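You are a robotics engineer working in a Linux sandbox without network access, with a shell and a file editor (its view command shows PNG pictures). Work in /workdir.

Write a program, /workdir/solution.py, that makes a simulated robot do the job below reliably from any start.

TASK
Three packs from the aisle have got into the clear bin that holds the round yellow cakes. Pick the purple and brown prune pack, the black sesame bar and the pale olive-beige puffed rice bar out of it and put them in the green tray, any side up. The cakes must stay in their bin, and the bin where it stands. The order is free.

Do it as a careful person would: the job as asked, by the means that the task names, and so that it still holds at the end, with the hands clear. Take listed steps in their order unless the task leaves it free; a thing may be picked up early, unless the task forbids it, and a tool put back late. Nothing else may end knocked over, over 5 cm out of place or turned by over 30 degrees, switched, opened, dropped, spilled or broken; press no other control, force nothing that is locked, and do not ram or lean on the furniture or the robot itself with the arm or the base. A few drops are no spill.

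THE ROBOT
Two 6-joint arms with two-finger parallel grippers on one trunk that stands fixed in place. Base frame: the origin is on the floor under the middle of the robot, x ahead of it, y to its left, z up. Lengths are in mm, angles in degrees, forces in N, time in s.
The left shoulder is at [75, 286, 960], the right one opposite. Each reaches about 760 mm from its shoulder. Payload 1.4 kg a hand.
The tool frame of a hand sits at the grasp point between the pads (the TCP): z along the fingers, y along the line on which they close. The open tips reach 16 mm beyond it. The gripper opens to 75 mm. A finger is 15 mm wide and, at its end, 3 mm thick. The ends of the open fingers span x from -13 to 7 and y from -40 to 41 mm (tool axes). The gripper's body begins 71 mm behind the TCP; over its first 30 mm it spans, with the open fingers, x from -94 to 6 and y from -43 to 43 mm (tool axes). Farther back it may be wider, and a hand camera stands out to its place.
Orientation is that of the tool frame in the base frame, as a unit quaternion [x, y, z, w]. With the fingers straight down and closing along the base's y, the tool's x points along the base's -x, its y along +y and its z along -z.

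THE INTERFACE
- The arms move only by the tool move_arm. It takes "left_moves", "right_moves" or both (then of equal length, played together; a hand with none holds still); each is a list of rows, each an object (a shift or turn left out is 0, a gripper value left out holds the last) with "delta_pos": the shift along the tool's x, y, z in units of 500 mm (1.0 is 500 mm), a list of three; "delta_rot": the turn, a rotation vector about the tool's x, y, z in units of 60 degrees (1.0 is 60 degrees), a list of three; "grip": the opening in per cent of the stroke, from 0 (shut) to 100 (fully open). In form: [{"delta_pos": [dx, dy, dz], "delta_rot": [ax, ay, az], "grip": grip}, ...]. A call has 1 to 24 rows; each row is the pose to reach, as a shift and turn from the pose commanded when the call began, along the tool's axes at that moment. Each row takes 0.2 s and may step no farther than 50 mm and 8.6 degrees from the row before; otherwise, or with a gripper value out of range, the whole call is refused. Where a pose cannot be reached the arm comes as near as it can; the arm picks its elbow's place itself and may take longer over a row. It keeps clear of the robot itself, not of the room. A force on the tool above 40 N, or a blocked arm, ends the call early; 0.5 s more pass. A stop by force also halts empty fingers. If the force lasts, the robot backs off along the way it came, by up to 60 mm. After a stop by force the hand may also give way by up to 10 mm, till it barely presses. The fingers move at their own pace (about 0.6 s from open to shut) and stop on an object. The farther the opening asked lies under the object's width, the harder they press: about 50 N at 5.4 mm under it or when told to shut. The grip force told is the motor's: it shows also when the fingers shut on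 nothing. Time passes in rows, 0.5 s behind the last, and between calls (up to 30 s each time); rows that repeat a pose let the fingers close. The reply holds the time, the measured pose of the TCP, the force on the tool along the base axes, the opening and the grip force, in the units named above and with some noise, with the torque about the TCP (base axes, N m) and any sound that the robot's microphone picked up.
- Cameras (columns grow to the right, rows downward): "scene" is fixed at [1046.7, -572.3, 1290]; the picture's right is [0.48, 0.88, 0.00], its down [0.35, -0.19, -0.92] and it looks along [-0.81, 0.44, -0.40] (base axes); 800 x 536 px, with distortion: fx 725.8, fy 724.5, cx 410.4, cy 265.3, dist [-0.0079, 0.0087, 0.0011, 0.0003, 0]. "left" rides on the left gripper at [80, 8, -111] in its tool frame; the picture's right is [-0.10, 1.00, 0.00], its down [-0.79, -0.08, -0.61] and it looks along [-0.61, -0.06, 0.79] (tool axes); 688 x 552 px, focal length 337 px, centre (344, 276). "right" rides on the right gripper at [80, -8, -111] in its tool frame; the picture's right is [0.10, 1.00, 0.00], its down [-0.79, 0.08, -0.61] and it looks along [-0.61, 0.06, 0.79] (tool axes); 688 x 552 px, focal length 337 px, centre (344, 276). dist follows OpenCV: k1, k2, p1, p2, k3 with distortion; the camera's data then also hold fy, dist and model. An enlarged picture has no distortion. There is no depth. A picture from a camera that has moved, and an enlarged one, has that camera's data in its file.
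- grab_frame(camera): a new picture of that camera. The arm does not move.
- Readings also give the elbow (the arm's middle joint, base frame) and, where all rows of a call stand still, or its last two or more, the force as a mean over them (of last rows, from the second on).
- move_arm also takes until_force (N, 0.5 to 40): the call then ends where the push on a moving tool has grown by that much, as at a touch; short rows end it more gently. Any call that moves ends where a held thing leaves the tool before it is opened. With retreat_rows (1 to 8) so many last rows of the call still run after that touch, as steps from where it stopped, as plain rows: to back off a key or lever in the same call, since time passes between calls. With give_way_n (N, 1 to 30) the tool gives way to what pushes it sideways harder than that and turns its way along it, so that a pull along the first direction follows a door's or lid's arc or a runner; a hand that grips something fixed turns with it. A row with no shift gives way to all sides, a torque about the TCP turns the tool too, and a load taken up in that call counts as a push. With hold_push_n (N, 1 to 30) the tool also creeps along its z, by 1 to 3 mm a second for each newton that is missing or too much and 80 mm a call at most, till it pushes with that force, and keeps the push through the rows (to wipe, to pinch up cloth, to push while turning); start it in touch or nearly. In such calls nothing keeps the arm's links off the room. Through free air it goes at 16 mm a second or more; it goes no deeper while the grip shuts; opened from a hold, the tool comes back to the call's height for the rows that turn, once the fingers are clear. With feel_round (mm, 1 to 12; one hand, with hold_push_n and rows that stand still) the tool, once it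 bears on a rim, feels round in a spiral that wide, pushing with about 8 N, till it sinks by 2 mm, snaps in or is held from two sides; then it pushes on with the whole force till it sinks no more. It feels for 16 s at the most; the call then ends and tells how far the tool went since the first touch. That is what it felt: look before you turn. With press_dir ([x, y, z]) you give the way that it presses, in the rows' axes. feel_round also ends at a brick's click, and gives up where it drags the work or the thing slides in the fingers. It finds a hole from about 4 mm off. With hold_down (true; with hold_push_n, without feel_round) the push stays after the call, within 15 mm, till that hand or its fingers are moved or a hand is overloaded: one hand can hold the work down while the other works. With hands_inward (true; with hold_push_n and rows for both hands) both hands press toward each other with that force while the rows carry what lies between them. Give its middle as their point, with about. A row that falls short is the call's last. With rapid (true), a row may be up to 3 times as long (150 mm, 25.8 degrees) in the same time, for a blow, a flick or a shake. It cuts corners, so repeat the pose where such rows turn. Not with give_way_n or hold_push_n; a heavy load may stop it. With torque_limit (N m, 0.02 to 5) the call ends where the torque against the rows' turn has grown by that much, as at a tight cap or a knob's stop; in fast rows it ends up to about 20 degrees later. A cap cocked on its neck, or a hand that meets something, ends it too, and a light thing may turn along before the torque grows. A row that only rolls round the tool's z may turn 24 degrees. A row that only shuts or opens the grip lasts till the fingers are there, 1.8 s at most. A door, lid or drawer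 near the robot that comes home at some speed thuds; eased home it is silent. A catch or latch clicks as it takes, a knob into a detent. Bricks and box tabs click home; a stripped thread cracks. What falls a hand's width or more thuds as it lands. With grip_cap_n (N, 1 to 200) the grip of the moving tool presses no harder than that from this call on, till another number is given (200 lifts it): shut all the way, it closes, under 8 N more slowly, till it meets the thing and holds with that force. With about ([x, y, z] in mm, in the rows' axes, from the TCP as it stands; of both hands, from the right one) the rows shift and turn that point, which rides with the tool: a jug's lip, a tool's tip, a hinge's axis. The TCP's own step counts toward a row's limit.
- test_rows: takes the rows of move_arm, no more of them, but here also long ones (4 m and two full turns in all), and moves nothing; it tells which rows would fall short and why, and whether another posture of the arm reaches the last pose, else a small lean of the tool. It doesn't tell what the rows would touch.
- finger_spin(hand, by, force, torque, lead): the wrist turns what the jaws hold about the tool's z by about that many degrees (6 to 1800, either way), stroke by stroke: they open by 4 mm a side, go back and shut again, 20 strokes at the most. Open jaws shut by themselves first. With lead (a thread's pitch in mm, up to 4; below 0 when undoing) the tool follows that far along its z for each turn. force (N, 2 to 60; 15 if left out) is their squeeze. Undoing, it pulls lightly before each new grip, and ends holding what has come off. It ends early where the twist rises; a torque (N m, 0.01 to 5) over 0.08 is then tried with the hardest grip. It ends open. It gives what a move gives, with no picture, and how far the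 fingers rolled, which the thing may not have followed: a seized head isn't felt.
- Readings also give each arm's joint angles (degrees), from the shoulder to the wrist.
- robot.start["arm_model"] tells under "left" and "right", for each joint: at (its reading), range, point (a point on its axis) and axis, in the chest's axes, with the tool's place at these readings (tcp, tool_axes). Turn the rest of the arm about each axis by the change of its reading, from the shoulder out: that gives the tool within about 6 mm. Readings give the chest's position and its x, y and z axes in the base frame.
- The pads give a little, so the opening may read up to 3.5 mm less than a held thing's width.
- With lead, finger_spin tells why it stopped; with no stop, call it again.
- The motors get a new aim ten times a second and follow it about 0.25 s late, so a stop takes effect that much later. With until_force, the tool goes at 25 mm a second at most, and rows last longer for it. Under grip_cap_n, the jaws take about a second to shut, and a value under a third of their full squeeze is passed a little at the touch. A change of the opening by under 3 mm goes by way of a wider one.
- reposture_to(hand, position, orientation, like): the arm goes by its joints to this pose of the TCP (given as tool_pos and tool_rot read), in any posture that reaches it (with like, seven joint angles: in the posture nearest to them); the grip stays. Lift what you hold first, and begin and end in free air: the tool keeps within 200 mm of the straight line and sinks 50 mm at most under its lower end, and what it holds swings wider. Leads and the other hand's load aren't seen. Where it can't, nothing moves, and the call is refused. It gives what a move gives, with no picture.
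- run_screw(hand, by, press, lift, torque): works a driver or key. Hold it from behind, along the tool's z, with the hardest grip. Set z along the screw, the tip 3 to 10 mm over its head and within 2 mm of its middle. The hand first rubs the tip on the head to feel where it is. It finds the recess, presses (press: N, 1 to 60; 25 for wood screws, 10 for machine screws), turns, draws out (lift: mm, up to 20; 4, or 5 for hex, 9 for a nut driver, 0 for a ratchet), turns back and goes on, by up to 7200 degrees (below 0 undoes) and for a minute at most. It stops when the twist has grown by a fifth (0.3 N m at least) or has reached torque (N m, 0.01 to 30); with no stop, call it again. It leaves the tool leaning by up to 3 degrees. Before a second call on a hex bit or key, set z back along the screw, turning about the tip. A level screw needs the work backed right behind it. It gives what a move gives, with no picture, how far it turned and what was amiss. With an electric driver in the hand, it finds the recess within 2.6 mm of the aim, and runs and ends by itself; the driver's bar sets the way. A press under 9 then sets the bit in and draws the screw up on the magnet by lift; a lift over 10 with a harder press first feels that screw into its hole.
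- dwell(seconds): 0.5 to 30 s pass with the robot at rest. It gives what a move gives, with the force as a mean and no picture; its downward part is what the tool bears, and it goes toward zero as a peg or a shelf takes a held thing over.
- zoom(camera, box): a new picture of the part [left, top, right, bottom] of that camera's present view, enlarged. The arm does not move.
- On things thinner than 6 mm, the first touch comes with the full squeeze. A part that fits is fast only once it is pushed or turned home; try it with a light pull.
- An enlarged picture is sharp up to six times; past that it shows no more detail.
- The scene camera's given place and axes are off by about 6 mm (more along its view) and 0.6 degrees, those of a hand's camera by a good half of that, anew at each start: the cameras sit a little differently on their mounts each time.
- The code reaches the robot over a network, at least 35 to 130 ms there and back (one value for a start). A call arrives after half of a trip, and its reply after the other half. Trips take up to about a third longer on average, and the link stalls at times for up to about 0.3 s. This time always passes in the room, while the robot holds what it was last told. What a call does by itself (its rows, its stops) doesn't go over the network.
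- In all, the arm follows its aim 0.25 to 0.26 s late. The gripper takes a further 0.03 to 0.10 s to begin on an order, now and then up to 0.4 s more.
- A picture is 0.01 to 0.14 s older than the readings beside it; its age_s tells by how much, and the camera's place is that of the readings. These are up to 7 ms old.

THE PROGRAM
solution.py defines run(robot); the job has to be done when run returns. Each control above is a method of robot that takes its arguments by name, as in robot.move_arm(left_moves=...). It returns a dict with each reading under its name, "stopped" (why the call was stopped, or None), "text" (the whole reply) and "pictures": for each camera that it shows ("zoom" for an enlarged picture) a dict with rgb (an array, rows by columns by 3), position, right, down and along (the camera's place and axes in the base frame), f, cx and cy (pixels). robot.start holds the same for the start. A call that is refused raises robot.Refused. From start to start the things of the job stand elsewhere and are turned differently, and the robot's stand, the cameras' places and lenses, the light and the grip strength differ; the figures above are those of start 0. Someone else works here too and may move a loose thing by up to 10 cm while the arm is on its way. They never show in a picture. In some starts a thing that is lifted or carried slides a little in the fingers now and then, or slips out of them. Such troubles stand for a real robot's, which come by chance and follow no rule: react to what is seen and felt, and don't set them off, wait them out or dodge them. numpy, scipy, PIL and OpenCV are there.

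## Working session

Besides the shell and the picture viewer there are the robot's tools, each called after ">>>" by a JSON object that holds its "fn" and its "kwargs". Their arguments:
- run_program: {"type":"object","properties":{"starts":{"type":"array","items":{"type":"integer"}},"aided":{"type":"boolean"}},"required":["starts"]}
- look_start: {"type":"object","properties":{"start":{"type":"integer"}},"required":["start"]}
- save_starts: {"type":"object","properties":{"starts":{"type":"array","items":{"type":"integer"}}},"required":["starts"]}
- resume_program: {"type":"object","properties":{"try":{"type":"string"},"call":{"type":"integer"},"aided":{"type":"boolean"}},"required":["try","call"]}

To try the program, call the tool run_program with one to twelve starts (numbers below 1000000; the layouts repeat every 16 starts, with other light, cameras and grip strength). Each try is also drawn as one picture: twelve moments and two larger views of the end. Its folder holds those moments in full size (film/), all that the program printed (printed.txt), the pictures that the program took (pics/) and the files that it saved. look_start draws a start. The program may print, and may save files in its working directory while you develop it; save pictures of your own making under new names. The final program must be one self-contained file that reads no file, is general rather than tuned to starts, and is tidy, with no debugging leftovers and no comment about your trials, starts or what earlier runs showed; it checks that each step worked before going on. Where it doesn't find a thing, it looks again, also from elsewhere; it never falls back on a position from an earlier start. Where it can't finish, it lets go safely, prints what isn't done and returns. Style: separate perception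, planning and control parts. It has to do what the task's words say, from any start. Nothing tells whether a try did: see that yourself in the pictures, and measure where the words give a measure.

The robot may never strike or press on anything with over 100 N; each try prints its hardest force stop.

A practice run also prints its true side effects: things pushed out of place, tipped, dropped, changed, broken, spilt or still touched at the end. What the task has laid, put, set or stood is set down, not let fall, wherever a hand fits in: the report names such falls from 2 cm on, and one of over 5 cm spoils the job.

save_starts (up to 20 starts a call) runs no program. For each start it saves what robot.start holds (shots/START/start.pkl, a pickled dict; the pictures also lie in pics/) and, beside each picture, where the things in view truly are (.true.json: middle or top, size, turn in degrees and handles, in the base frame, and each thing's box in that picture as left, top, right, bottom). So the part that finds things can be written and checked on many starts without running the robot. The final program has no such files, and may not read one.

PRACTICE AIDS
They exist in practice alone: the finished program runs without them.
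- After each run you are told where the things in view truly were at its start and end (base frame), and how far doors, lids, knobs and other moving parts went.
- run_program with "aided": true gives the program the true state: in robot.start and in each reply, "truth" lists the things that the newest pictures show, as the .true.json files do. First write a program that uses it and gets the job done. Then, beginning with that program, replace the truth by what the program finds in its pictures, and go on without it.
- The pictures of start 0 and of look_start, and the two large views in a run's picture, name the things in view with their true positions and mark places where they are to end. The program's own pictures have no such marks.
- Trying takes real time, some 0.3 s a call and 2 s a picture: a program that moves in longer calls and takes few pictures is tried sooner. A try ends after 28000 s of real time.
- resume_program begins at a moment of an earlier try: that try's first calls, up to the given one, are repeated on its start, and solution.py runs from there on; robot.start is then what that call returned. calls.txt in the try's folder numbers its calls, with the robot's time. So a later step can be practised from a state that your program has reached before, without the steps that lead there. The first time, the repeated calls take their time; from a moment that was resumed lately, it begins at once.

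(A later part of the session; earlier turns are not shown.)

```bash
cd /workdir; cat src/e_ctl.py
```

```text
# ======================================================================================
# Control
# ======================================================================================

GRIP_FORCE = 4              # N; the packs are soft
EMPTY = 1.0                 # fingers that shut this far hold nothing, unless a pack shows in them
STOPS = ((None, 20), (85, 14), (46, 5))     # on the way down: the height, and the drift allowed there
MOST_STEPS = 30


class Setback(Exception):
    """A step did not work; the job goes on from a fresh look."""


class Arm:
    """Moves one hand.  Its poses are true ones: the readings, corrected by what its camera saw."""

    def __init__(self, robot, hand):
        self.robot, self.hand = robot, hand
        self.kinematics = Kinematics(robot.start, hand, spare=7)
        self.note(robot.start)
        self.command = self.reading
        self.camera = HandCamera(robot.start["pictures"][hand], self.reading)
        self.located = False
        self.grasp = None
        self.side = np.sign(self.kinematics.base[1])
        self.rest = make_pose(tool_axes(170 * self.side, -12), [290, 380 * self.side, CRUISE_Z + 10])

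    @property
    def pose(self):
        return corrected(self.reading, self.kinematics.correction)

    @property
    def aim(self):
        return corrected(self.command, self.kinematics.correction)

    def note(self, reply):
        axes = Rotation.from_quat(reply[f"{self.hand}_tool_rot"]).as_matrix()
        self.reading = make_pose(axes, reply[f"{self.hand}_tool_pos"])
        self.opening = reply[f"{self.hand}_opening"]

    def locate(self, pose):
        """Take in where the tool was seen to be, or None where that is not known."""
        self.located = pose is not None
        self.kinematics.correction = correction_from(self.reading, pose) if self.located else np.eye(4)

    def view(self):
        picture = self.robot.grab_frame(camera=self.hand)["pictures"][self.hand]
        self.reading = self.camera.tool_reading(picture)
        return self.camera.view(picture, self.pose, self.opening, self.grasp and self.grasp.load())

    def send(self, commands, opening, **options):
        grip = {} if opening is None else {"grip": 100 * opening / STROKE}
        for part in np.array_split(commands, len(commands) // 24 + 1):
            rows = [{"delta_pos": (step[:3, 3] / 500).tolist(),
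                     "delta_rot": (turn_vector(step[:3, :3]) / 60).tolist(), **grip}
                    for step in np.linalg.inv(self.command) @ part]
            reply = self.robot.move_arm(**{f"{self.hand}_moves": rows}, **options)
            self.note(reply)
            astray = level_distance(self.reading, part[-1]) > 25 or angle_between(self.reading, part[-1]) > 15
            self.command = self.reading if reply["stopped"] or astray else part[-1]
            if reply["stopped"] or astray:
                raise Setback(reply["stopped"] or f"the {self.hand} hand fell short of its goal")

    def follow(self, path, opening=None):
        """Go through those of the poses that are in reach."""
        poses, tilts = self.kinematics.ease(path)
        poses = uncorrected(poses[np.isfinite(tilts)], self.kinematics.correction)
        if not len(poses):
            raise Setback(f"the {self.hand} hand cannot reach its goal")
        legs = [between(*ends, np.linspace(0, 1, int(rows_between(*ends, 45)) + 2)[1:])
                for ends in zip([self.command, *poses], poses)]
        self.send(np.concatenate(legs), opening)

    def line(self, goal, opening=None):
        self.follow(straight_path(self.aim, goal), opening)

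    def steer(self, goal, opening=None):
        """Go straight to a pose, aiming off by as much as the soft joints trail now."""
        trail = make_pose(self.aim[:3, :3] @ self.pose[:3, :3].T, (self.aim - self.pose)[:3, 3] * [1, 1, 0])
        self.line(corrected(goal, between(np.eye(4), trail, 0.6)), opening)

    def withdraw(self):
        rise = CRUISE_Z - self.aim[2, 3]
        if rise > 15:
            self.follow([above(self.aim, share * rise) for share in gentle_shares(rise / 22)])

    def cruise(self, goal):
        """Go to a pose above the bins.  What the camera saw of the arm's error holds only nearby."""
        self.withdraw()
        if level_distance(self.aim, goal) > 150 or angle_between(self.aim, goal) > 50:
            self.locate(None)
        path = cruise_path(self.kinematics, self.aim, self.kinematics.ease(goal)[0])
        self.follow(path, None if self.grasp else STROKE)

    def is_high(self):
        return self.pose[2, 3] > CRUISE_Z - 50

    def park(self):
        if level_distance(self.aim, self.rest) > 20:
            self.cruise(self.rest)

    def touch_down(self, goal):
        """Lower the hand at a pose till something bears it, and leave it resting lightly."""
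        self.steer(shifted(goal, [0, 0, 12]))
        free_lag = np.clip((self.pose - self.aim)[2, 3], 6, 10)
        while self.aim[2, 3] > goal[2, 3] - 45:
            height = self.pose[2, 3]
            self.follow([shifted(self.aim, [0, 0, -6])])
            lag = (self.pose - self.aim)[2, 3]
            if height - self.pose[2, 3] < 2.5 and lag > free_lag + 7 or lag > free_lag + 14:
                self.follow([shifted(self.aim, [0, 0, lag - 4])])
                return
        raise Setback(f"the {self.hand} hand felt no floor")

    def land(self, tool, opening=None):
        self.steer(above(tool, 37), opening)
        self.touch_down(tool)
        if self.pose[2, 3] > tool[2, 3] + 24:
            raise Setback(f"the {self.hand} hand met something on its way down")

    def lift_off(self):
        """Raise the hand till the fingertips just leave what they rest on."""
        height = self.pose[2, 3]
        while self.pose[2, 3] < height + 1.5 and self.aim[2, 3] < height + 16:
            self.follow([shifted(self.aim, [0, 0, 4])])

    def pinch(self, grasp):
        self.grasp = grasp
        for _ in range(4):
            opening = self.opening
            self.send(np.array([self.command] * 2), 0, grip_cap_n=GRIP_FORCE)
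            if opening - self.opening < 1:
                break

    def holds(self):
        return self.grasp is not None and (self.opening > EMPTY or in_fingers(self.view(), self.grasp.kind))

    def check_hold(self):
        if not self.holds():
            raise Setback(f"the {self.hand} hand has lost the {self.grasp.kind}")

    def release(self):
        """Open the fingers, rising so that the lower one does not dig into the floor."""
        final = release_opening(self.grasp.kind)
        rise = (final - self.opening) / 2 * abs(self.pose[2, 1])
        self.lift_off()
        for opening in np.linspace(self.opening, max(final, self.opening + 12), 4)[1:]:
            self.follow([shifted(self.aim, [0, 0, rise / 3])], min(opening, STROKE))
        self.grasp = None


class Job:
    def __init__(self, robot):
        self.arms = {hand: Arm(robot, hand) for hand in ("left", "right")}
        self.models = [{hand: Kinematics(robot.start, hand, spare) for hand in self.arms} for spare in (22, 7)]
        self.tracker = Tracker()
        self.layout = self.tracker.layout
        self.failed = defaultdict(list)     # the tool poses of grasps that came to nothing, by pack and hand
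        self.handled = []                   # the packs set down so far, each as often as it was
        self.nudged = []
        self.source = None                  # the holder that the held pack came from, and the tool's pose in it

    def run(self):
        self.survey()
        searches = 0
        for _ in range(MOST_STEPS):
            try:
                self.empty_hands()
                if self.clear_a_pack() or self.move_a_pack():
                    continue
                for holder in (BIN, TRAY):
                    self.inspect(holder, searches)
                searches += 1
                if not self.unfinished() or searches > 7:
                    return
            except Setback as setback:
                print(f"Setback: {setback}")

    def in_tray(self, pack):
        return self.layout.holders[TRAY].outside_by(pack.corners()).max() < 12

    def unfinished(self):
        """The packs that have not been seen lying in the tray."""
        done = [kind for kind, pack in self.layout.packs.items()
                if TRAY in self.layout.holders and pack.shown and self.in_tray(pack)]
        return [kind for kind in PACKS if kind not in done]

    def waiting(self):
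        """The packs outside the tray: first those that have given no trouble, and of them the nearest."""
        def rank(pack):
            failures = sum(len(self.failed[pack.kind, hand]) for hand in self.arms)
            return failures // 2, level_distance(pack.pose, self.layout.holders[TRAY].pose)

        return [pack.kind for pack in sorted(self.layout.packs.values(), key=rank) if not self.in_tray(pack)]

    def take_turn(self, hand):
        for other, arm in self.arms.items():
            if other != hand:
                arm.park()
        return self.arms[hand]

    def look(self, arm, holders, kinds=(CAKE, *PACKS)):
        """Find out where the hand is from the first of the holders that shows, and how things lie."""
        view = arm.view()
        if any(self.tracker.sight_holder(view, arm.reading, holder) for holder in holders):
            arm.locate(view.tool)
        if arm.located and holders[0] in self.layout.holders:
            lying = [kind for kind in kinds if arm.grasp is None or kind != arm.grasp.kind]
            self.tracker.sight_contents(view, lying, self.layout.holders[holders[0]])

    def survey(self):
        """Look along the counter till both the bin and the tray are found."""
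        for x, y in ((480, 140), (450, 280), (450, 20), (560, 200)):
            for hand, holder in (("right", BIN), ("left", TRAY), ("left", BIN), ("right", TRAY)):
                if holder not in self.layout.holders:
                    arm = self.take_turn(hand)
                    for pose in lookouts(arm.kinematics, [x, y * arm.side])[:1]:
                        arm.cruise(pose)
                        self.look(arm, [holder])
        for holder in (BIN, TRAY):
            if holder not in self.layout.holders:
                raise Setback(f"the {holder} is nowhere to be seen")

    def inspect(self, holder, number):
        """Look into a holder with the nearer hand, from the side that the number picks."""
        xy = self.layout.holders[holder].xy
        arm = self.take_turn(min(self.arms, key=lambda hand: self.arms[hand].kinematics.distance(xy)))
        poses = lookouts(arm.kinematics, xy)
        if len(poses):
            arm.cruise(poses[number % len(poses)])
            self.look(arm, [holder])

    def clear_a_pack(self):
        """Slide a cramped pack into the clear; tell whether there was one."""
        nudges = (plan_clearing(self.models[0], self.layout.packs[kind], self.layout)
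                  for kind in self.waiting() if self.nudged.count(kind) < 3)
        nudge = next(filter(None, nudges), None)
        if nudge:
            self.nudged.append(nudge.kind)
            self.slide(self.take_turn(nudge.hand), nudge)
        return nudge is not None

    def move_a_pack(self):
        """Carry the pack over that is due; tell whether there was one."""
        waiting = self.waiting()
        movable = [kind for kind in self.layout.packs if kind not in waiting
                   and self.handled.count(kind) < 3 and self.handled[-2:] != [kind, kind]]
        moves = (plan_move(models, self.layout, waiting, movable, self.failed) for models in self.models)
        move = next(filter(None, moves), None)
        if move:
            self.carry_out(move)
        return move is not None

    def carry_out(self, move):
        arm, failures = self.take_turn(move.hand), self.failed[move.grasp.kind, move.hand]
        failures.append(move.grasp.tool)
        self.pick(arm, move.grasp, failures[:-1])
        for tries_left in (2, 1, 0):
            try:
                self.place(arm, move)
                break
            except Setback as setback:
                if not tries_left or not arm.holds():
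                    raise
                print(f"Setback: {setback}")
        failures.pop()
        self.handled.append(move.grasp.kind)

    def approach(self, arm, plan, renew):
        """Come down to just over a planned tool pose, renewing the plan from a look at each stop."""
        stop = repeats = 0
        for _ in range(12):
            height, allowed = STOPS[stop]
            if height is None or arm.is_high() and drift(arm.pose, plan.tool) > 6:
                arm.cruise(shifted(overhead(plan.tool), [0, 0, 0 if arm.located else 25 * repeats]))
            if height is not None:
                arm.steer(above(plan.tool, height), None if arm.grasp else plan.opening)
            self.look(arm, self.layout.around(plan.tool), (CAKE, *PACKS) if arm.is_high() or arm.grasp else [plan.kind])
            if arm.located:
                plan = renew(plan)
            elif repeats == 2:
                raise Setback(f"the {arm.hand} hand cannot tell where it is")
            if arm.located and drift(arm.pose, plan.tool) < allowed + 2 * repeats:
                stop, repeats = stop + 1, 0
            else:
                stop, repeats = stop if drift(arm.pose, plan.tool) < 17 else 0, repeats + 1
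            if stop == len(STOPS):
                return plan
        raise Setback(f"the {arm.hand} hand found no steady aim")

    def approach_pack(self, arm, plan, planner):
        """Come down over a lying pack.  The planner makes a new plan from the pack and the earlier pose."""
        planned = self.layout.packs[plan.kind].pose

        def renew(earlier):
            pack = self.layout.packs.get(plan.kind)
            if pack is None or level_distance(pack.pose, planned) > 22:
                raise Setback(f"the {plan.kind} is not where it was")
            renewed = planner(arm.kinematics, pack, self.layout, earlier.tool)
            if renewed is None:
                raise Setback(f"the {arm.hand} hand has no room at the {plan.kind}")
            return renewed

        return self.approach(arm, plan, renew)

    def slide(self, arm, nudge):
        nudge = self.approach_pack(arm, nudge, partial(plan_nudge, arm.hand))
        arm.land(nudge.tool, nudge.opening)
        arm.lift_off()
        arm.line(shifted(arm.aim, 1.15 * nudge.shift))
        arm.line(shifted(arm.aim, [0, 0, 30]))
        self.clear_off(arm)

    def pick(self, arm, grasp, failures):
        kind, packs = grasp.kind, self.layout.packs
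        grasp = self.approach_pack(arm, grasp, partial(plan_grasp, failed=failures))
        arm.land(grasp.tool, grasp.opening)
        holder = self.layout.holders[self.layout.around(grasp.tool)[0]]
        self.tracker.sight_pack(arm.view(), kind, holder)
        if kind not in packs or any(np.abs(packs[kind].local(arm.pose[:3, 3]) - grasp.grip[:3, 3])[:2] > (22, 14)):
            raise Setback(f"the {kind} is not between the fingers")
        arm.pinch(grasp)
        if not arm.holds():
            arm.release()
            raise Setback(f"the {arm.hand} hand has missed the {kind}")
        del packs[kind]
        self.source = holder.kind, np.linalg.inv(holder.pose) @ grasp.tool
        arm.withdraw()
        arm.check_hold()

    def place(self, arm, move):
        kind, models = arm.grasp.kind, self.models[0] | {arm.hand: arm.kinematics}

        def renew(earlier):
            arm.check_hold()
            for later, limit in ((move.later, 3 * ROOMY), ([], np.inf)):
                spot = choose_spot(models, arm.hand, arm.grasp, later, self.layout, limit, earlier and earlier.tool)
                if spot:
                    return spot
            raise Setback(f"the {arm.hand} hand reaches no place in the tray")

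        arm.withdraw()
        if self.layout.around(arm.pose)[0] != TRAY:
            arm.locate(None)
        self.set_down(arm, self.approach(arm, renew(None), renew).tool)

    def put_back(self, arm):
        def renew(grasp):
            holder, tool = self.source
            return replace(grasp, tool=self.layout.holders[holder].pose @ tool)

        self.set_down(arm, self.approach(arm, renew(arm.grasp), renew).tool)

    def set_down(self, arm, tool):
        kind, pack = arm.grasp.kind, tool @ np.linalg.inv(arm.grasp.grip)
        arm.land(tool)
        arm.release()
        self.layout.packs[kind] = Thing(kind, flat_poses(pack[:2, 3], FLOOR_Z + SIZE[kind][2] / 2, yaw_of(pack))[0], shown=0)
        self.clear_off(arm)

    def clear_off(self, arm):
        """Rise with the empty hand, open it, and see how things lie below."""
        below, arm.grasp = arm.pose, None
        arm.withdraw()
        arm.line(arm.aim, STROKE)
        self.look(arm, self.layout.around(below))

    def empty_hands(self):
        """After a setback, put back what a hand still holds and get it clear."""
        for arm in self.arms.values():
            if arm.holds():
                self.put_back(arm)
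            elif arm.grasp or not arm.is_high():
                self.clear_off(arm)


def run(robot):
    job = Job(robot)
    for step in (job.run, job.empty_hands, *(arm.park for arm in job.arms.values())):
        try:
            step()
        except (Setback, robot.Refused) as setback:
            print(f"Stopped: {setback}")
    for kind in job.unfinished():
        print(f"Not done: the {kind} has not been seen lying in the tray.")
```

```bash
cd /workdir; cat src/d_plan.py; cat src/c_kin.py
```

```text
CRUISE_Z = RIM_Z + 75       # height of the TCP at which a held pack clears the bins
MAX_ROLL, MAX_PITCH = 40, 30    # of a pack as it is set down
ROOMY = 50                  # the highest cost of a grasp or an arrangement that counts as good


def hand_points(opening):
    """Points on the fingers, the body, the wrist and the camera of a hand, in its tool frame."""
    return np.vstack([finger_points(opening, -1), finger_points(opening, 1), palm_points(opening),
                      grid([-94, -44, 6], [-43, 0, 43], [-120, -140, -160]),
                      grid([-80, -44, -8], [-36, 0, 36], [-185, -210]),
                      grid([20, 35, 50, 70, 102], [-20, 0, 20], [-119]),
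                      grid([86], [-20, 0, 20], [-103, -135])])


def pack_points(kind):
    """Points on a pillow-shaped pack, in its own frame."""
    unit = grid(np.linspace(-1, 1, 9), np.linspace(-1, 1, 5), [-1, 1])
    unit[:, 2] *= np.sqrt((1 - unit[:, 0] ** 6) * (1 - 0.8 * unit[:, 1] ** 4))
    return unit * np.array(SIZE[kind]) / 2


def release_opening(kind):
    """A gripped pack keeps a waist, so a little less than its width lets it go."""
    return SIZE[kind][1] - 4


def above(tool, height):
    """The pose on the way to or from a tool pose: higher, and drawn back along the fingers."""
    return shifted(tool, tool[..., :3, 2] * [-0.7, -0.7, 0] * min(height, 110) + [0, 0, height])


def overhead(tool):
    return above(tool, CRUISE_Z - tool[2, 3])


def drift(pose, tool):
    """How far a pose is off the way down to a tool pose.  It matters most toward either finger."""
    off = (pose - above(tool, pose[2, 3] - tool[2, 3]))[:3, 3]
    twist = turn_vector(pose[:3, :3] @ tool[:3, :3].T)[2]
    return max(abs(off @ tool[:3, 1]), np.linalg.norm(off) / 2, abs(twist))


def clearance(points, things):
    """Least distance of each set of points from the things; bins and trays count as their walls."""
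    least = np.full(points.shape[:-2], 200.0)
    for thing in things:
        local = thing.local(points)
        aside, over = box_distance(np.abs(local[..., :2]) - thing.half[:2]), local[..., 2] - thing.half[2]
        if thing.kind in (BIN, TRAY):
            aside = np.abs(aside + WALL / 2) - WALL / 2
        if thing.kind == BIN:
            at_front = (local[..., 0] < 0) & (np.abs(local[..., 1]) < thing.half[1] - 25)
            over = over + at_front * (RIM_Z - FRONT_RIM_Z - 5)
        least = np.minimum(least, box_distance(np.stack([aside, over], -1)).min(-1))
    return least


def room_for(tools, hand, layout, kind):
    """How far a hand at each pose, and on its way there, keeps from tall walls and from low things."""
    tall = np.min([clearance(apply(above(tools, height), hand), [layout.holders[BIN]])
                   for height in (0, 30, 60)], 0)
    if len(layout.goods):
        points = apply(tools, hand[ConvexHull(hand).vertices])
        aside = KDTree(layout.goods[:, :2]).query(points[..., :2])[0]
        tall = np.minimum(tall, np.hypot(aside, np.maximum(points[..., 2] - RIM_Z, 0)).min(-1))
    fingers = apply(tools, hand[hand[:, 2] > -70])
    return tall, clearance(fingers, [layout.holders[TRAY]]), clearance(fingers, layout.loose(but=kind))


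def shortfall(value, wanted):
    return np.maximum(wanted - value, 0)


def change(tools, earlier):
    """Cost of giving up an earlier choice of pose for each of these."""
    return 0 if earlier is None else 0.3 * level_distance(tools, earlier) + 0.5 * angle_between(tools, earlier)


@dataclass
class Grasp:
    kind: str
    tool: np.ndarray
    grip: np.ndarray        # the tool's pose in the frame of the pack
    opening: float
    cost: float

    def load(self):
        """Points on the held pack, in the tool frame."""
        return apply(np.linalg.inv(self.grip), pack_points(self.kind))


def plan_grasp(kinematics, pack, layout, earlier=None, failed=()):
    """The roomiest grip across the pack's width that this arm can take, or None."""
    flip, twist, lean, slide, roll = grid([0, 180], [-15, 0, 15], range(-30, 31, 10),
                                          [-24, -12, 0, 12, 24], [-14, -7, 0, 7, 14]).T
    grips = make_pose(about("x", roll) @ tool_axes(flip + twist, lean), np.outer(slide, [1, 0, 0]))
    poses, tilt = kinematics.ease(pack.pose @ grips, most=24)
    skew = np.degrees(np.arcsin(np.abs(poses[:, 2, 1])))
    awkwardness = (0.3 * np.abs(lean - 20) + 0.02 * slide ** 2 + 0.6 * np.abs(twist) + 0.1 * tilt
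                   + 0.2 * skew + 0.05 * skew ** 2 + change(poses, earlier))
    for tool in failed:
        awkwardness += 8 + shortfall(change(poses, tool), 10)
    usable = np.isfinite(tilt) & (skew < 17)
    if not usable.any():
        return None
    poses, awkwardness = poses[usable], awkwardness[usable]

    grasps = []
    for opening in (STROKE, SIZE[pack.kind][1] + 9):
        hand = hand_points(opening)
        rise = FLOOR_Z - apply(poses, hand[hand[:, 2] == TIP])[..., 2].min(-1)
        tools = shifted(poses, poses[:, :3, 2] * (rise / poses[:, 2, 2])[:, None])
        to_walls, to_rim, to_others = room_for(tools, hand, layout, pack.kind)
        cost = (awkwardness + 0.4 * (STROKE - opening) + 0.05 * shortfall(to_walls, 28) ** 2
                + 0.4 * shortfall(to_rim, 8) ** 2 + 0.2 * shortfall(to_others, 7) ** 2)
        cost[(to_walls < 5) | (to_rim < 1) | (to_others < -12)] = np.inf
        tool = tools[cost.argmin()]
        grasps.append(Grasp(pack.kind, tool, np.linalg.inv(pack.pose) @ tool, opening, cost.min()))
    best = min(grasps, key=lambda grasp: grasp.cost)
    return best if np.isfinite(best.cost) else None


@dataclass
class Nudge:
    """A cramped pack slid into the clear with the fingertips on top of it."""
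    hand: str
    kind: str
    tool: np.ndarray
    shift: np.ndarray
    cost: float
    opening = 16.0


def plan_nudge(hand, kinematics, pack, layout, earlier=None):
    """The best way for this arm to slide a pack to where it can grip it well, or None."""
    def cost_after(shift):
        moved = replace(pack, pose=shifted(pack.pose, shift))
        on_way = apply(shifted(pack.pose, np.outer([0, 0.5, 1], shift)), pack_points(pack.kind))
        for things in (layout.holders.values(), layout.loose(but=pack.kind)):
            before, *after = clearance(on_way, things)
            if min(after) < min(before, 4) - 4:
                return np.inf
        if any(holder.holds(moved) != holder.holds(pack) for holder in layout.holders.values()):
            return np.inf
        grasp = plan_grasp(kinematics, moved, layout)
        return grasp.cost + 0.2 * np.linalg.norm(shift) if grasp else np.inf

    shifts = grid([-20, 0, 20], [-45, -30, 30, 45], [0]) @ pack.pose[:3, :3].T
    costs = [cost_after(shift) for shift in shifts]
    shift = shifts[np.argmin(costs)]
    heading, lean = grid(range(0, 360, 15), [0, 10, 20]).T
    tools, tilt = kinematics.ease(make_pose(tool_axes(heading, lean), [*pack.xy, FLOOR_Z + TIP + 6]), most=24)
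    points = hand_points(Nudge.opening)
    to_walls = np.min([room_for(shifted(tools, way), points, layout, pack.kind)[0] for way in (0, shift)], 0)
    cost = min(costs) + 0.3 * (20 - lean + tilt) + 0.1 * shortfall(to_walls, 28) ** 2 + change(tools, earlier)
    cost[to_walls < 8] = np.inf
    return Nudge(hand, pack.kind, tools[cost.argmin()], shift, cost.min()) if cost.min() < 2 * ROOMY else None


def plan_clearing(arms, pack, layout):
    """A nudge for a pack that no arm can grip well where it lies; None if it needs or allows none."""
    if any(grasp and grasp.cost < 0.8 * ROOMY for grasp in (plan_grasp(arm, pack, layout) for arm in arms.values())):
        return None
    nudges = (plan_nudge(hand, arm, pack, layout) for hand, arm in arms.items())
    return min(filter(None, nudges), key=lambda nudge: nudge.cost, default=None)


@dataclass
class Spots:
    """Ways in which one arm could set one pack down: the pack's poses, the tool's, and their costs."""
    kind: str
    pack: np.ndarray
    tool: np.ndarray
    cost: np.ndarray

    def only(self, index):
        return Spots(self.kind, self.pack[index], self.tool[index], self.cost[index])


def rectangle_gaps(first, first_half, second, second_half):
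    """Gap between a rectangle at each first pose and one at each second; below 0 they overlap."""
    apart = (second[None, :, :2, 3] - first[:, None, :2, 3]) @ [1, 1j]
    a, b = first[:, None, :2, 0] @ [1, -1j], second[None, :, :2, 0] @ [1, -1j]
    cos, sin = np.abs((a / b).real), np.abs((a / b).imag)
    gaps = []
    for local, own, other in ((apart * a, first_half, second_half), (apart * b, second_half, first_half)):
        gaps.append(np.abs(local.real) - own[0] - other[0] * cos - other[1] * sin)
        gaps.append(np.abs(local.imag) - own[1] - other[0] * sin - other[1] * cos)
    return np.max(gaps, axis=0)


def crowding(first_kind, first, second_kind, second):
    """Cost of having one pack at each first pose and another at each second."""
    gap = rectangle_gaps(first, np.array(SIZE[first_kind]) / 2, second, np.array(SIZE[second_kind]) / 2)
    return 0.15 * shortfall(gap, 10) ** 2


def lies_apart(kind, layout):
    """Whether a pack can be lifted without taking another one along."""
    pack = layout.packs[kind]
    return all(rectangle_gaps(pack.pose[None], pack.half, other.pose[None], other.half) > -15
               for other in layout.loose(but=kind))


def plan_spots(kinematics, grasp, layout, earlier=None):
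    """The places in the tray where this arm can set down a pack that it holds so."""
    tray, kind = layout.holders[TRAY], grasp.kind
    length, width, thickness = SIZE[kind]
    packs = tray.pose @ flat_poses(grid(range(-63, 64, 7), range(-56, 57, 7)),
                                   FLOOR_Z + thickness / 2 - tray.pose[2, 3], range(0, 360, 15))
    corners = grid([-length / 2, length / 2], [-width / 2, width / 2], [0])
    inset = -tray.outside_by(apply(packs, corners)).max(-1) - WALL
    packs, inset = packs[inset > 4], inset[inset > 4]

    tools, tilt = kinematics.ease(packs @ grasp.grip, most=MAX_ROLL)
    pitch = np.degrees(np.arcsin(np.abs((tools @ np.linalg.inv(grasp.grip))[:, 2, 0])))
    cost = 0.012 * tilt ** 2 + 0.012 * pitch ** 2 + 0.2 * shortfall(inset, 14) ** 2 + change(tools, earlier)
    spots = Spots(kind, packs, tools, cost).only(np.isfinite(tilt) & (pitch < MAX_PITCH))
    if not len(spots.cost):
        return spots

    shut = np.vstack([finger_points(10, -1), finger_points(10, 1), grasp.load()])
    rise = FLOOR_Z - apply(spots.tool, shut)[..., 2].min(-1)
    spots.tool = shifted(spots.tool, spots.tool[:, :3, 2] * (rise / spots.tool[:, 2, 2])[:, None])
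    to_walls, to_rim, to_others = room_for(spots.tool, hand_points(release_opening(kind)), layout, kind)
    spots.cost += (0.05 * shortfall(to_walls, 30) ** 2 + 0.3 * shortfall(to_rim, 9) ** 2
                   + 0.1 * shortfall(to_others, 5) ** 2)
    for other in layout.loose(but=kind):
        spots.cost += crowding(other.kind, other.pose[None], kind, spots.pack)[0]
    return spots.only((to_walls > 12) & (to_rim > 1))


def arrange(wishes, limit):
    """The spot for the first of up to three packs that leaves the best room for the others.

    Its cost is that of the whole arrangement; None if every arrangement costs more than the limit.
    """
    first, *rest = (spots.only(spots.cost < limit) for spots in wishes)
    if not all(len(spots.cost) for spots in (first, *rest)):
        return None
    beside = [crowding(first.kind, first.pack, spots.kind, spots.pack) + spots.cost for spots in rest]
    total = first.cost + sum(costs.min(1) for costs in beside)
    if len(rest) == 2:
        mutual, best = crowding(rest[0].kind, rest[0].pack, rest[1].kind, rest[1].pack), limit
        for index in total.argsort():
            if total[index] >= best:
                break
            second, third = (np.flatnonzero(costs[index] < best) for costs in beside)
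            pairs = mutual[np.ix_(second, third)] + beside[0][index, second, None] + beside[1][index, third]
            total[index] = first.cost[index] + pairs.min()
            best = min(best, total[index])
    return replace(first, cost=total).only(total.argmin()) if total.min() < limit else None


@dataclass
class Move:
    """One pack taken up by one hand and set down in the tray."""
    hand: str
    grasp: Grasp
    spot: Spots
    later: list             # the hands and grasps of the packs that it is to leave room for


def choose_spot(arms, hand, grasp, later, layout, limit, earlier=None):
    wishes = [plan_spots(arms[hand], grasp, layout, earlier)]
    cleared = replace(layout, packs={kind: pack for kind, pack in layout.packs.items() if kind != grasp.kind})
    return arrange(wishes + [plan_spots(arms[name], other, cleared) for name, other in later], limit)


def plan_move(arms, layout, waiting, movable, failed):
    """What to do next: bring a waiting pack over, or shift a movable one in the tray to make room for it."""
    def options(kind):
        grasps = {hand: plan_grasp(arm, layout.packs[kind], layout, failed=failed[kind, hand])
                  for hand, arm in arms.items()}
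        return sorted(((hand, grasp) for hand, grasp in grasps.items() if grasp), key=lambda pair: pair[1].cost)

    def best(pairs, later, limit):
        moves = [Move(hand, grasp, choose_spot(arms, hand, grasp, later, layout, limit), later)
                 for hand, grasp in pairs]
        return min((move for move in moves if move.spot), default=None,
                   key=lambda move: move.grasp.cost + move.spot.cost)

    queue = [pairs for pairs in map(options, waiting) if pairs]
    if not queue:
        return None
    first, *later = (pairs[0] for pairs in queue)
    fetches = [pair for pair in queue[0] if pair is first or pair[1].cost < ROOMY]
    direct = best(fetches, later, 2 * ROOMY if movable else ROOMY)
    if direct and direct.spot.cost < ROOMY:
        return direct
    shifts = [pair for kind in movable if lies_apart(kind, layout) for pair in options(kind) if pair[1].cost < ROOMY]
    nearest = min(arms, key=lambda hand: arms[hand].distance(layout.holders[TRAY].xy))
    return (best(shifts, [first, *later], direct.spot.cost - 30 if direct else 2 * ROOMY) or direct
            or best(fetches, [], ROOMY)
            or best(shifts, [first, *((nearest, grasp) for _, grasp in later)], 2 * ROOMY)
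            or best(fetches, [], np.inf))


def lookouts(kinematics, xy):
    """Poses from which a hand's camera sees a place on the counter from different sides."""
    inward, outward = -90 * np.sign(kinematics.base[1]), kinematics.bearing(xy)
    poses = []
    for heading, lean, back, height in ((inward, 35, 40, 60), (outward + 180, -12, 120, 20),
                                        (outward + 1.5 * inward, 10, 30, 50), (inward, 15, -10, 10)):
        place = np.r_[xy, CRUISE_Z + height] + about("z", heading) @ [back * np.sign(20 - lean), 0, 0]
        poses.append(make_pose(tool_axes(heading, lean), place))
    poses, tilt = kinematics.ease(poses, most=21)
    return poses[np.isfinite(tilt)]


def gentle_shares(rows):
    """Shares of a way that takes so many rows at full speed, starting and stopping gently."""
    return (1 - np.cos(np.linspace(0, np.pi, int(1.5 * rows) + 3)[1:])) / 2


def rows_between(start, goal, step):
    return max(np.linalg.norm((goal - start)[:3, 3]) / step, angle_between(start, goal) / 8)


def straight_path(start, goal):
    return between(start, goal, gentle_shares(rows_between(start, goal, 25)))


def cruise_path(kinematics, start, goal):
    """Poses from one place above the bins to another, turning the wrist the way that it can go."""
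    first, last = kinematics.joints(start)[0], kinematics.joints(goal)[0]
    shift = goal[:3, 3] - start[:3, 3]
    shares = gentle_shares(max(np.linalg.norm(shift) / 40, np.abs(last - first).max() / 7))[:, None]
    poses = kinematics.pose(first + shares * (last - first))
    poses[:, :3, 3] = start[:3, 3] + shares * shift
    return poses
# ======================================================================================
# Planning
# ======================================================================================

class Kinematics:
    """Closed-form model of one arm: a turning base, three pitch joints and a two-axis wrist."""

    JOINTS = [0, 1, 3, 4, 5, 6]                     # the readings that belong to real joints
    UPRIGHT = np.array([0, 0, 0, 0, 90, 0.0])       # readings with the arm straight up
    ANGLE_MARGIN = 3.5

    def __init__(self, start, hand, spare):
        """A pose counts as in reach if the arm could stretch farther by the spare length."""
        self.spare = spare
        model = start["arm_model"][hand]
        chest = make_pose(np.transpose(start["chest axes"]), start["chest position"])
        points = apply(chest, np.vstack([np.array(model["point"])[self.JOINTS], model["tcp"]]))
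        axes = np.array(model["axis"])[self.JOINTS] @ chest[:3, :3].T
        for joint, angle in enumerate(self.UPRIGHT - np.array(model["at"])[self.JOINTS]):
            swing = turn(axes[joint] * angle)
            points[joint:] = (points[joint:] - points[joint]) @ swing.T + points[joint]
            axes[joint:] = axes[joint:] @ swing.T
        self.sign = np.sign(axes.sum(1))
        self.limits = np.array(model["range"])[self.JOINTS] + [self.ANGLE_MARGIN, -self.ANGLE_MARGIN]
        self.base = np.array([points[0, 0], points[0, 1], points[1, 2]])
        wrist = np.array([points[5, 0], points[5, 1], points[4, 2]])
        chain = np.array([self.base, points[1], points[2], points[3], wrist, points[6]])
        self.links = np.diff(chain, axis=0) * [1, 0, 1]
        self.correction = np.eye(4)     # from the pose that the arm reads to the one that it truly has

    def pose(self, joints):
        angles = (np.asarray(joints) - self.UPRIGHT) * self.sign
        axes = about("z", angles[..., 0])
        position = self.base + axes @ self.links[0]
        for joint in (1, 2, 3):
            axes = axes @ about("y", angles[..., joint])
            position = position + axes @ self.links[joint]
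        axes = axes @ about("x", angles[..., 4]) @ about("z", angles[..., 5])
        return corrected(make_pose(axes, position + axes @ self.links[4]), self.correction)

    def joints(self, pose):
        """The elbow-up joint readings for poses, and whether each is comfortably in reach."""
        pose = uncorrected(pose, self.correction)
        axes = pose[..., :3, :3]
        wrist = pose[..., :3, 3] - axes @ self.links[4] - self.base
        swing = np.arctan2(wrist[..., 1], wrist[..., 0])
        cos, sin = np.cos(swing)[..., None], np.sin(swing)[..., None]
        outward = cos * axes[..., 0, :] + sin * axes[..., 1, :]
        sideways = cos * axes[..., 1, :] - sin * axes[..., 0, :]
        pitch = np.arctan2(outward[..., 2], axes[..., 2, 2]) % (2 * np.pi)
        wag = -np.arcsin(np.clip(sideways[..., 2], -1, 1))
        roll = np.arctan2(sideways[..., 0], sideways[..., 1])

        shoulder, upper, fore, last = self.links[:4, 2] + 1j * self.links[:4, 0]
        goal = (wrist[..., 2] + 1j * np.hypot(wrist[..., 0], wrist[..., 1])
                - shoulder - last * np.exp(1j * pitch))
        bend = (abs(goal) ** 2 - abs(upper) ** 2 - abs(fore) ** 2) / (2 * abs(upper * fore))
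        elbow = np.arccos(np.clip(bend, -1, 1)) - np.angle(fore / upper)
        lift = np.angle(goal / (upper + fore * np.exp(1j * elbow)))

        angles = np.stack([swing, lift, elbow, pitch - lift - elbow, wag, roll], -1)
        joints = np.degrees(angles) * self.sign + self.UPRIGHT
        within = ((joints >= self.limits[:, 0]) & (joints <= self.limits[:, 1])).all(-1)
        return joints, within & (abs(goal) <= abs(upper) + abs(fore) - self.spare)

    def bearing(self, xy):
        """Direction in which the arm reaches for a place."""
        away = np.asarray(xy)[..., :2] - self.base[:2]
        return np.degrees(np.arctan2(away[..., 1], away[..., 0]))

    def distance(self, xy):
        return np.linalg.norm(xy - self.base[:2], axis=-1)

    def ease(self, poses, most=66):
        """Point the fingers outward by the least tilt that brings each pose within reach.

        Returns the poses and their tilts; the tilt is infinite where none helps.
        """
        eased = np.array(poses).reshape(-1, 4, 4)
        tilts = np.full(len(eased), np.inf)
        hinge = about("z", self.bearing(eased[:, :2, 3])) @ [0, -1.0, 0]
        for tilt in np.arange(0, most + 1, 1.5):
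            waiting = np.flatnonzero(np.isinf(tilts))
            if not len(waiting):
                break
            trial = eased[waiting]
            trial[:, :3, :3] = turn(hinge[waiting] * tilt) @ trial[:, :3, :3]
            good = self.joints(trial)[1]
            eased[waiting[good]], tilts[waiting[good]] = trial[good], tilt
        return eased.reshape(np.shape(poses)), tilts.reshape(np.shape(poses)[:-2])
```

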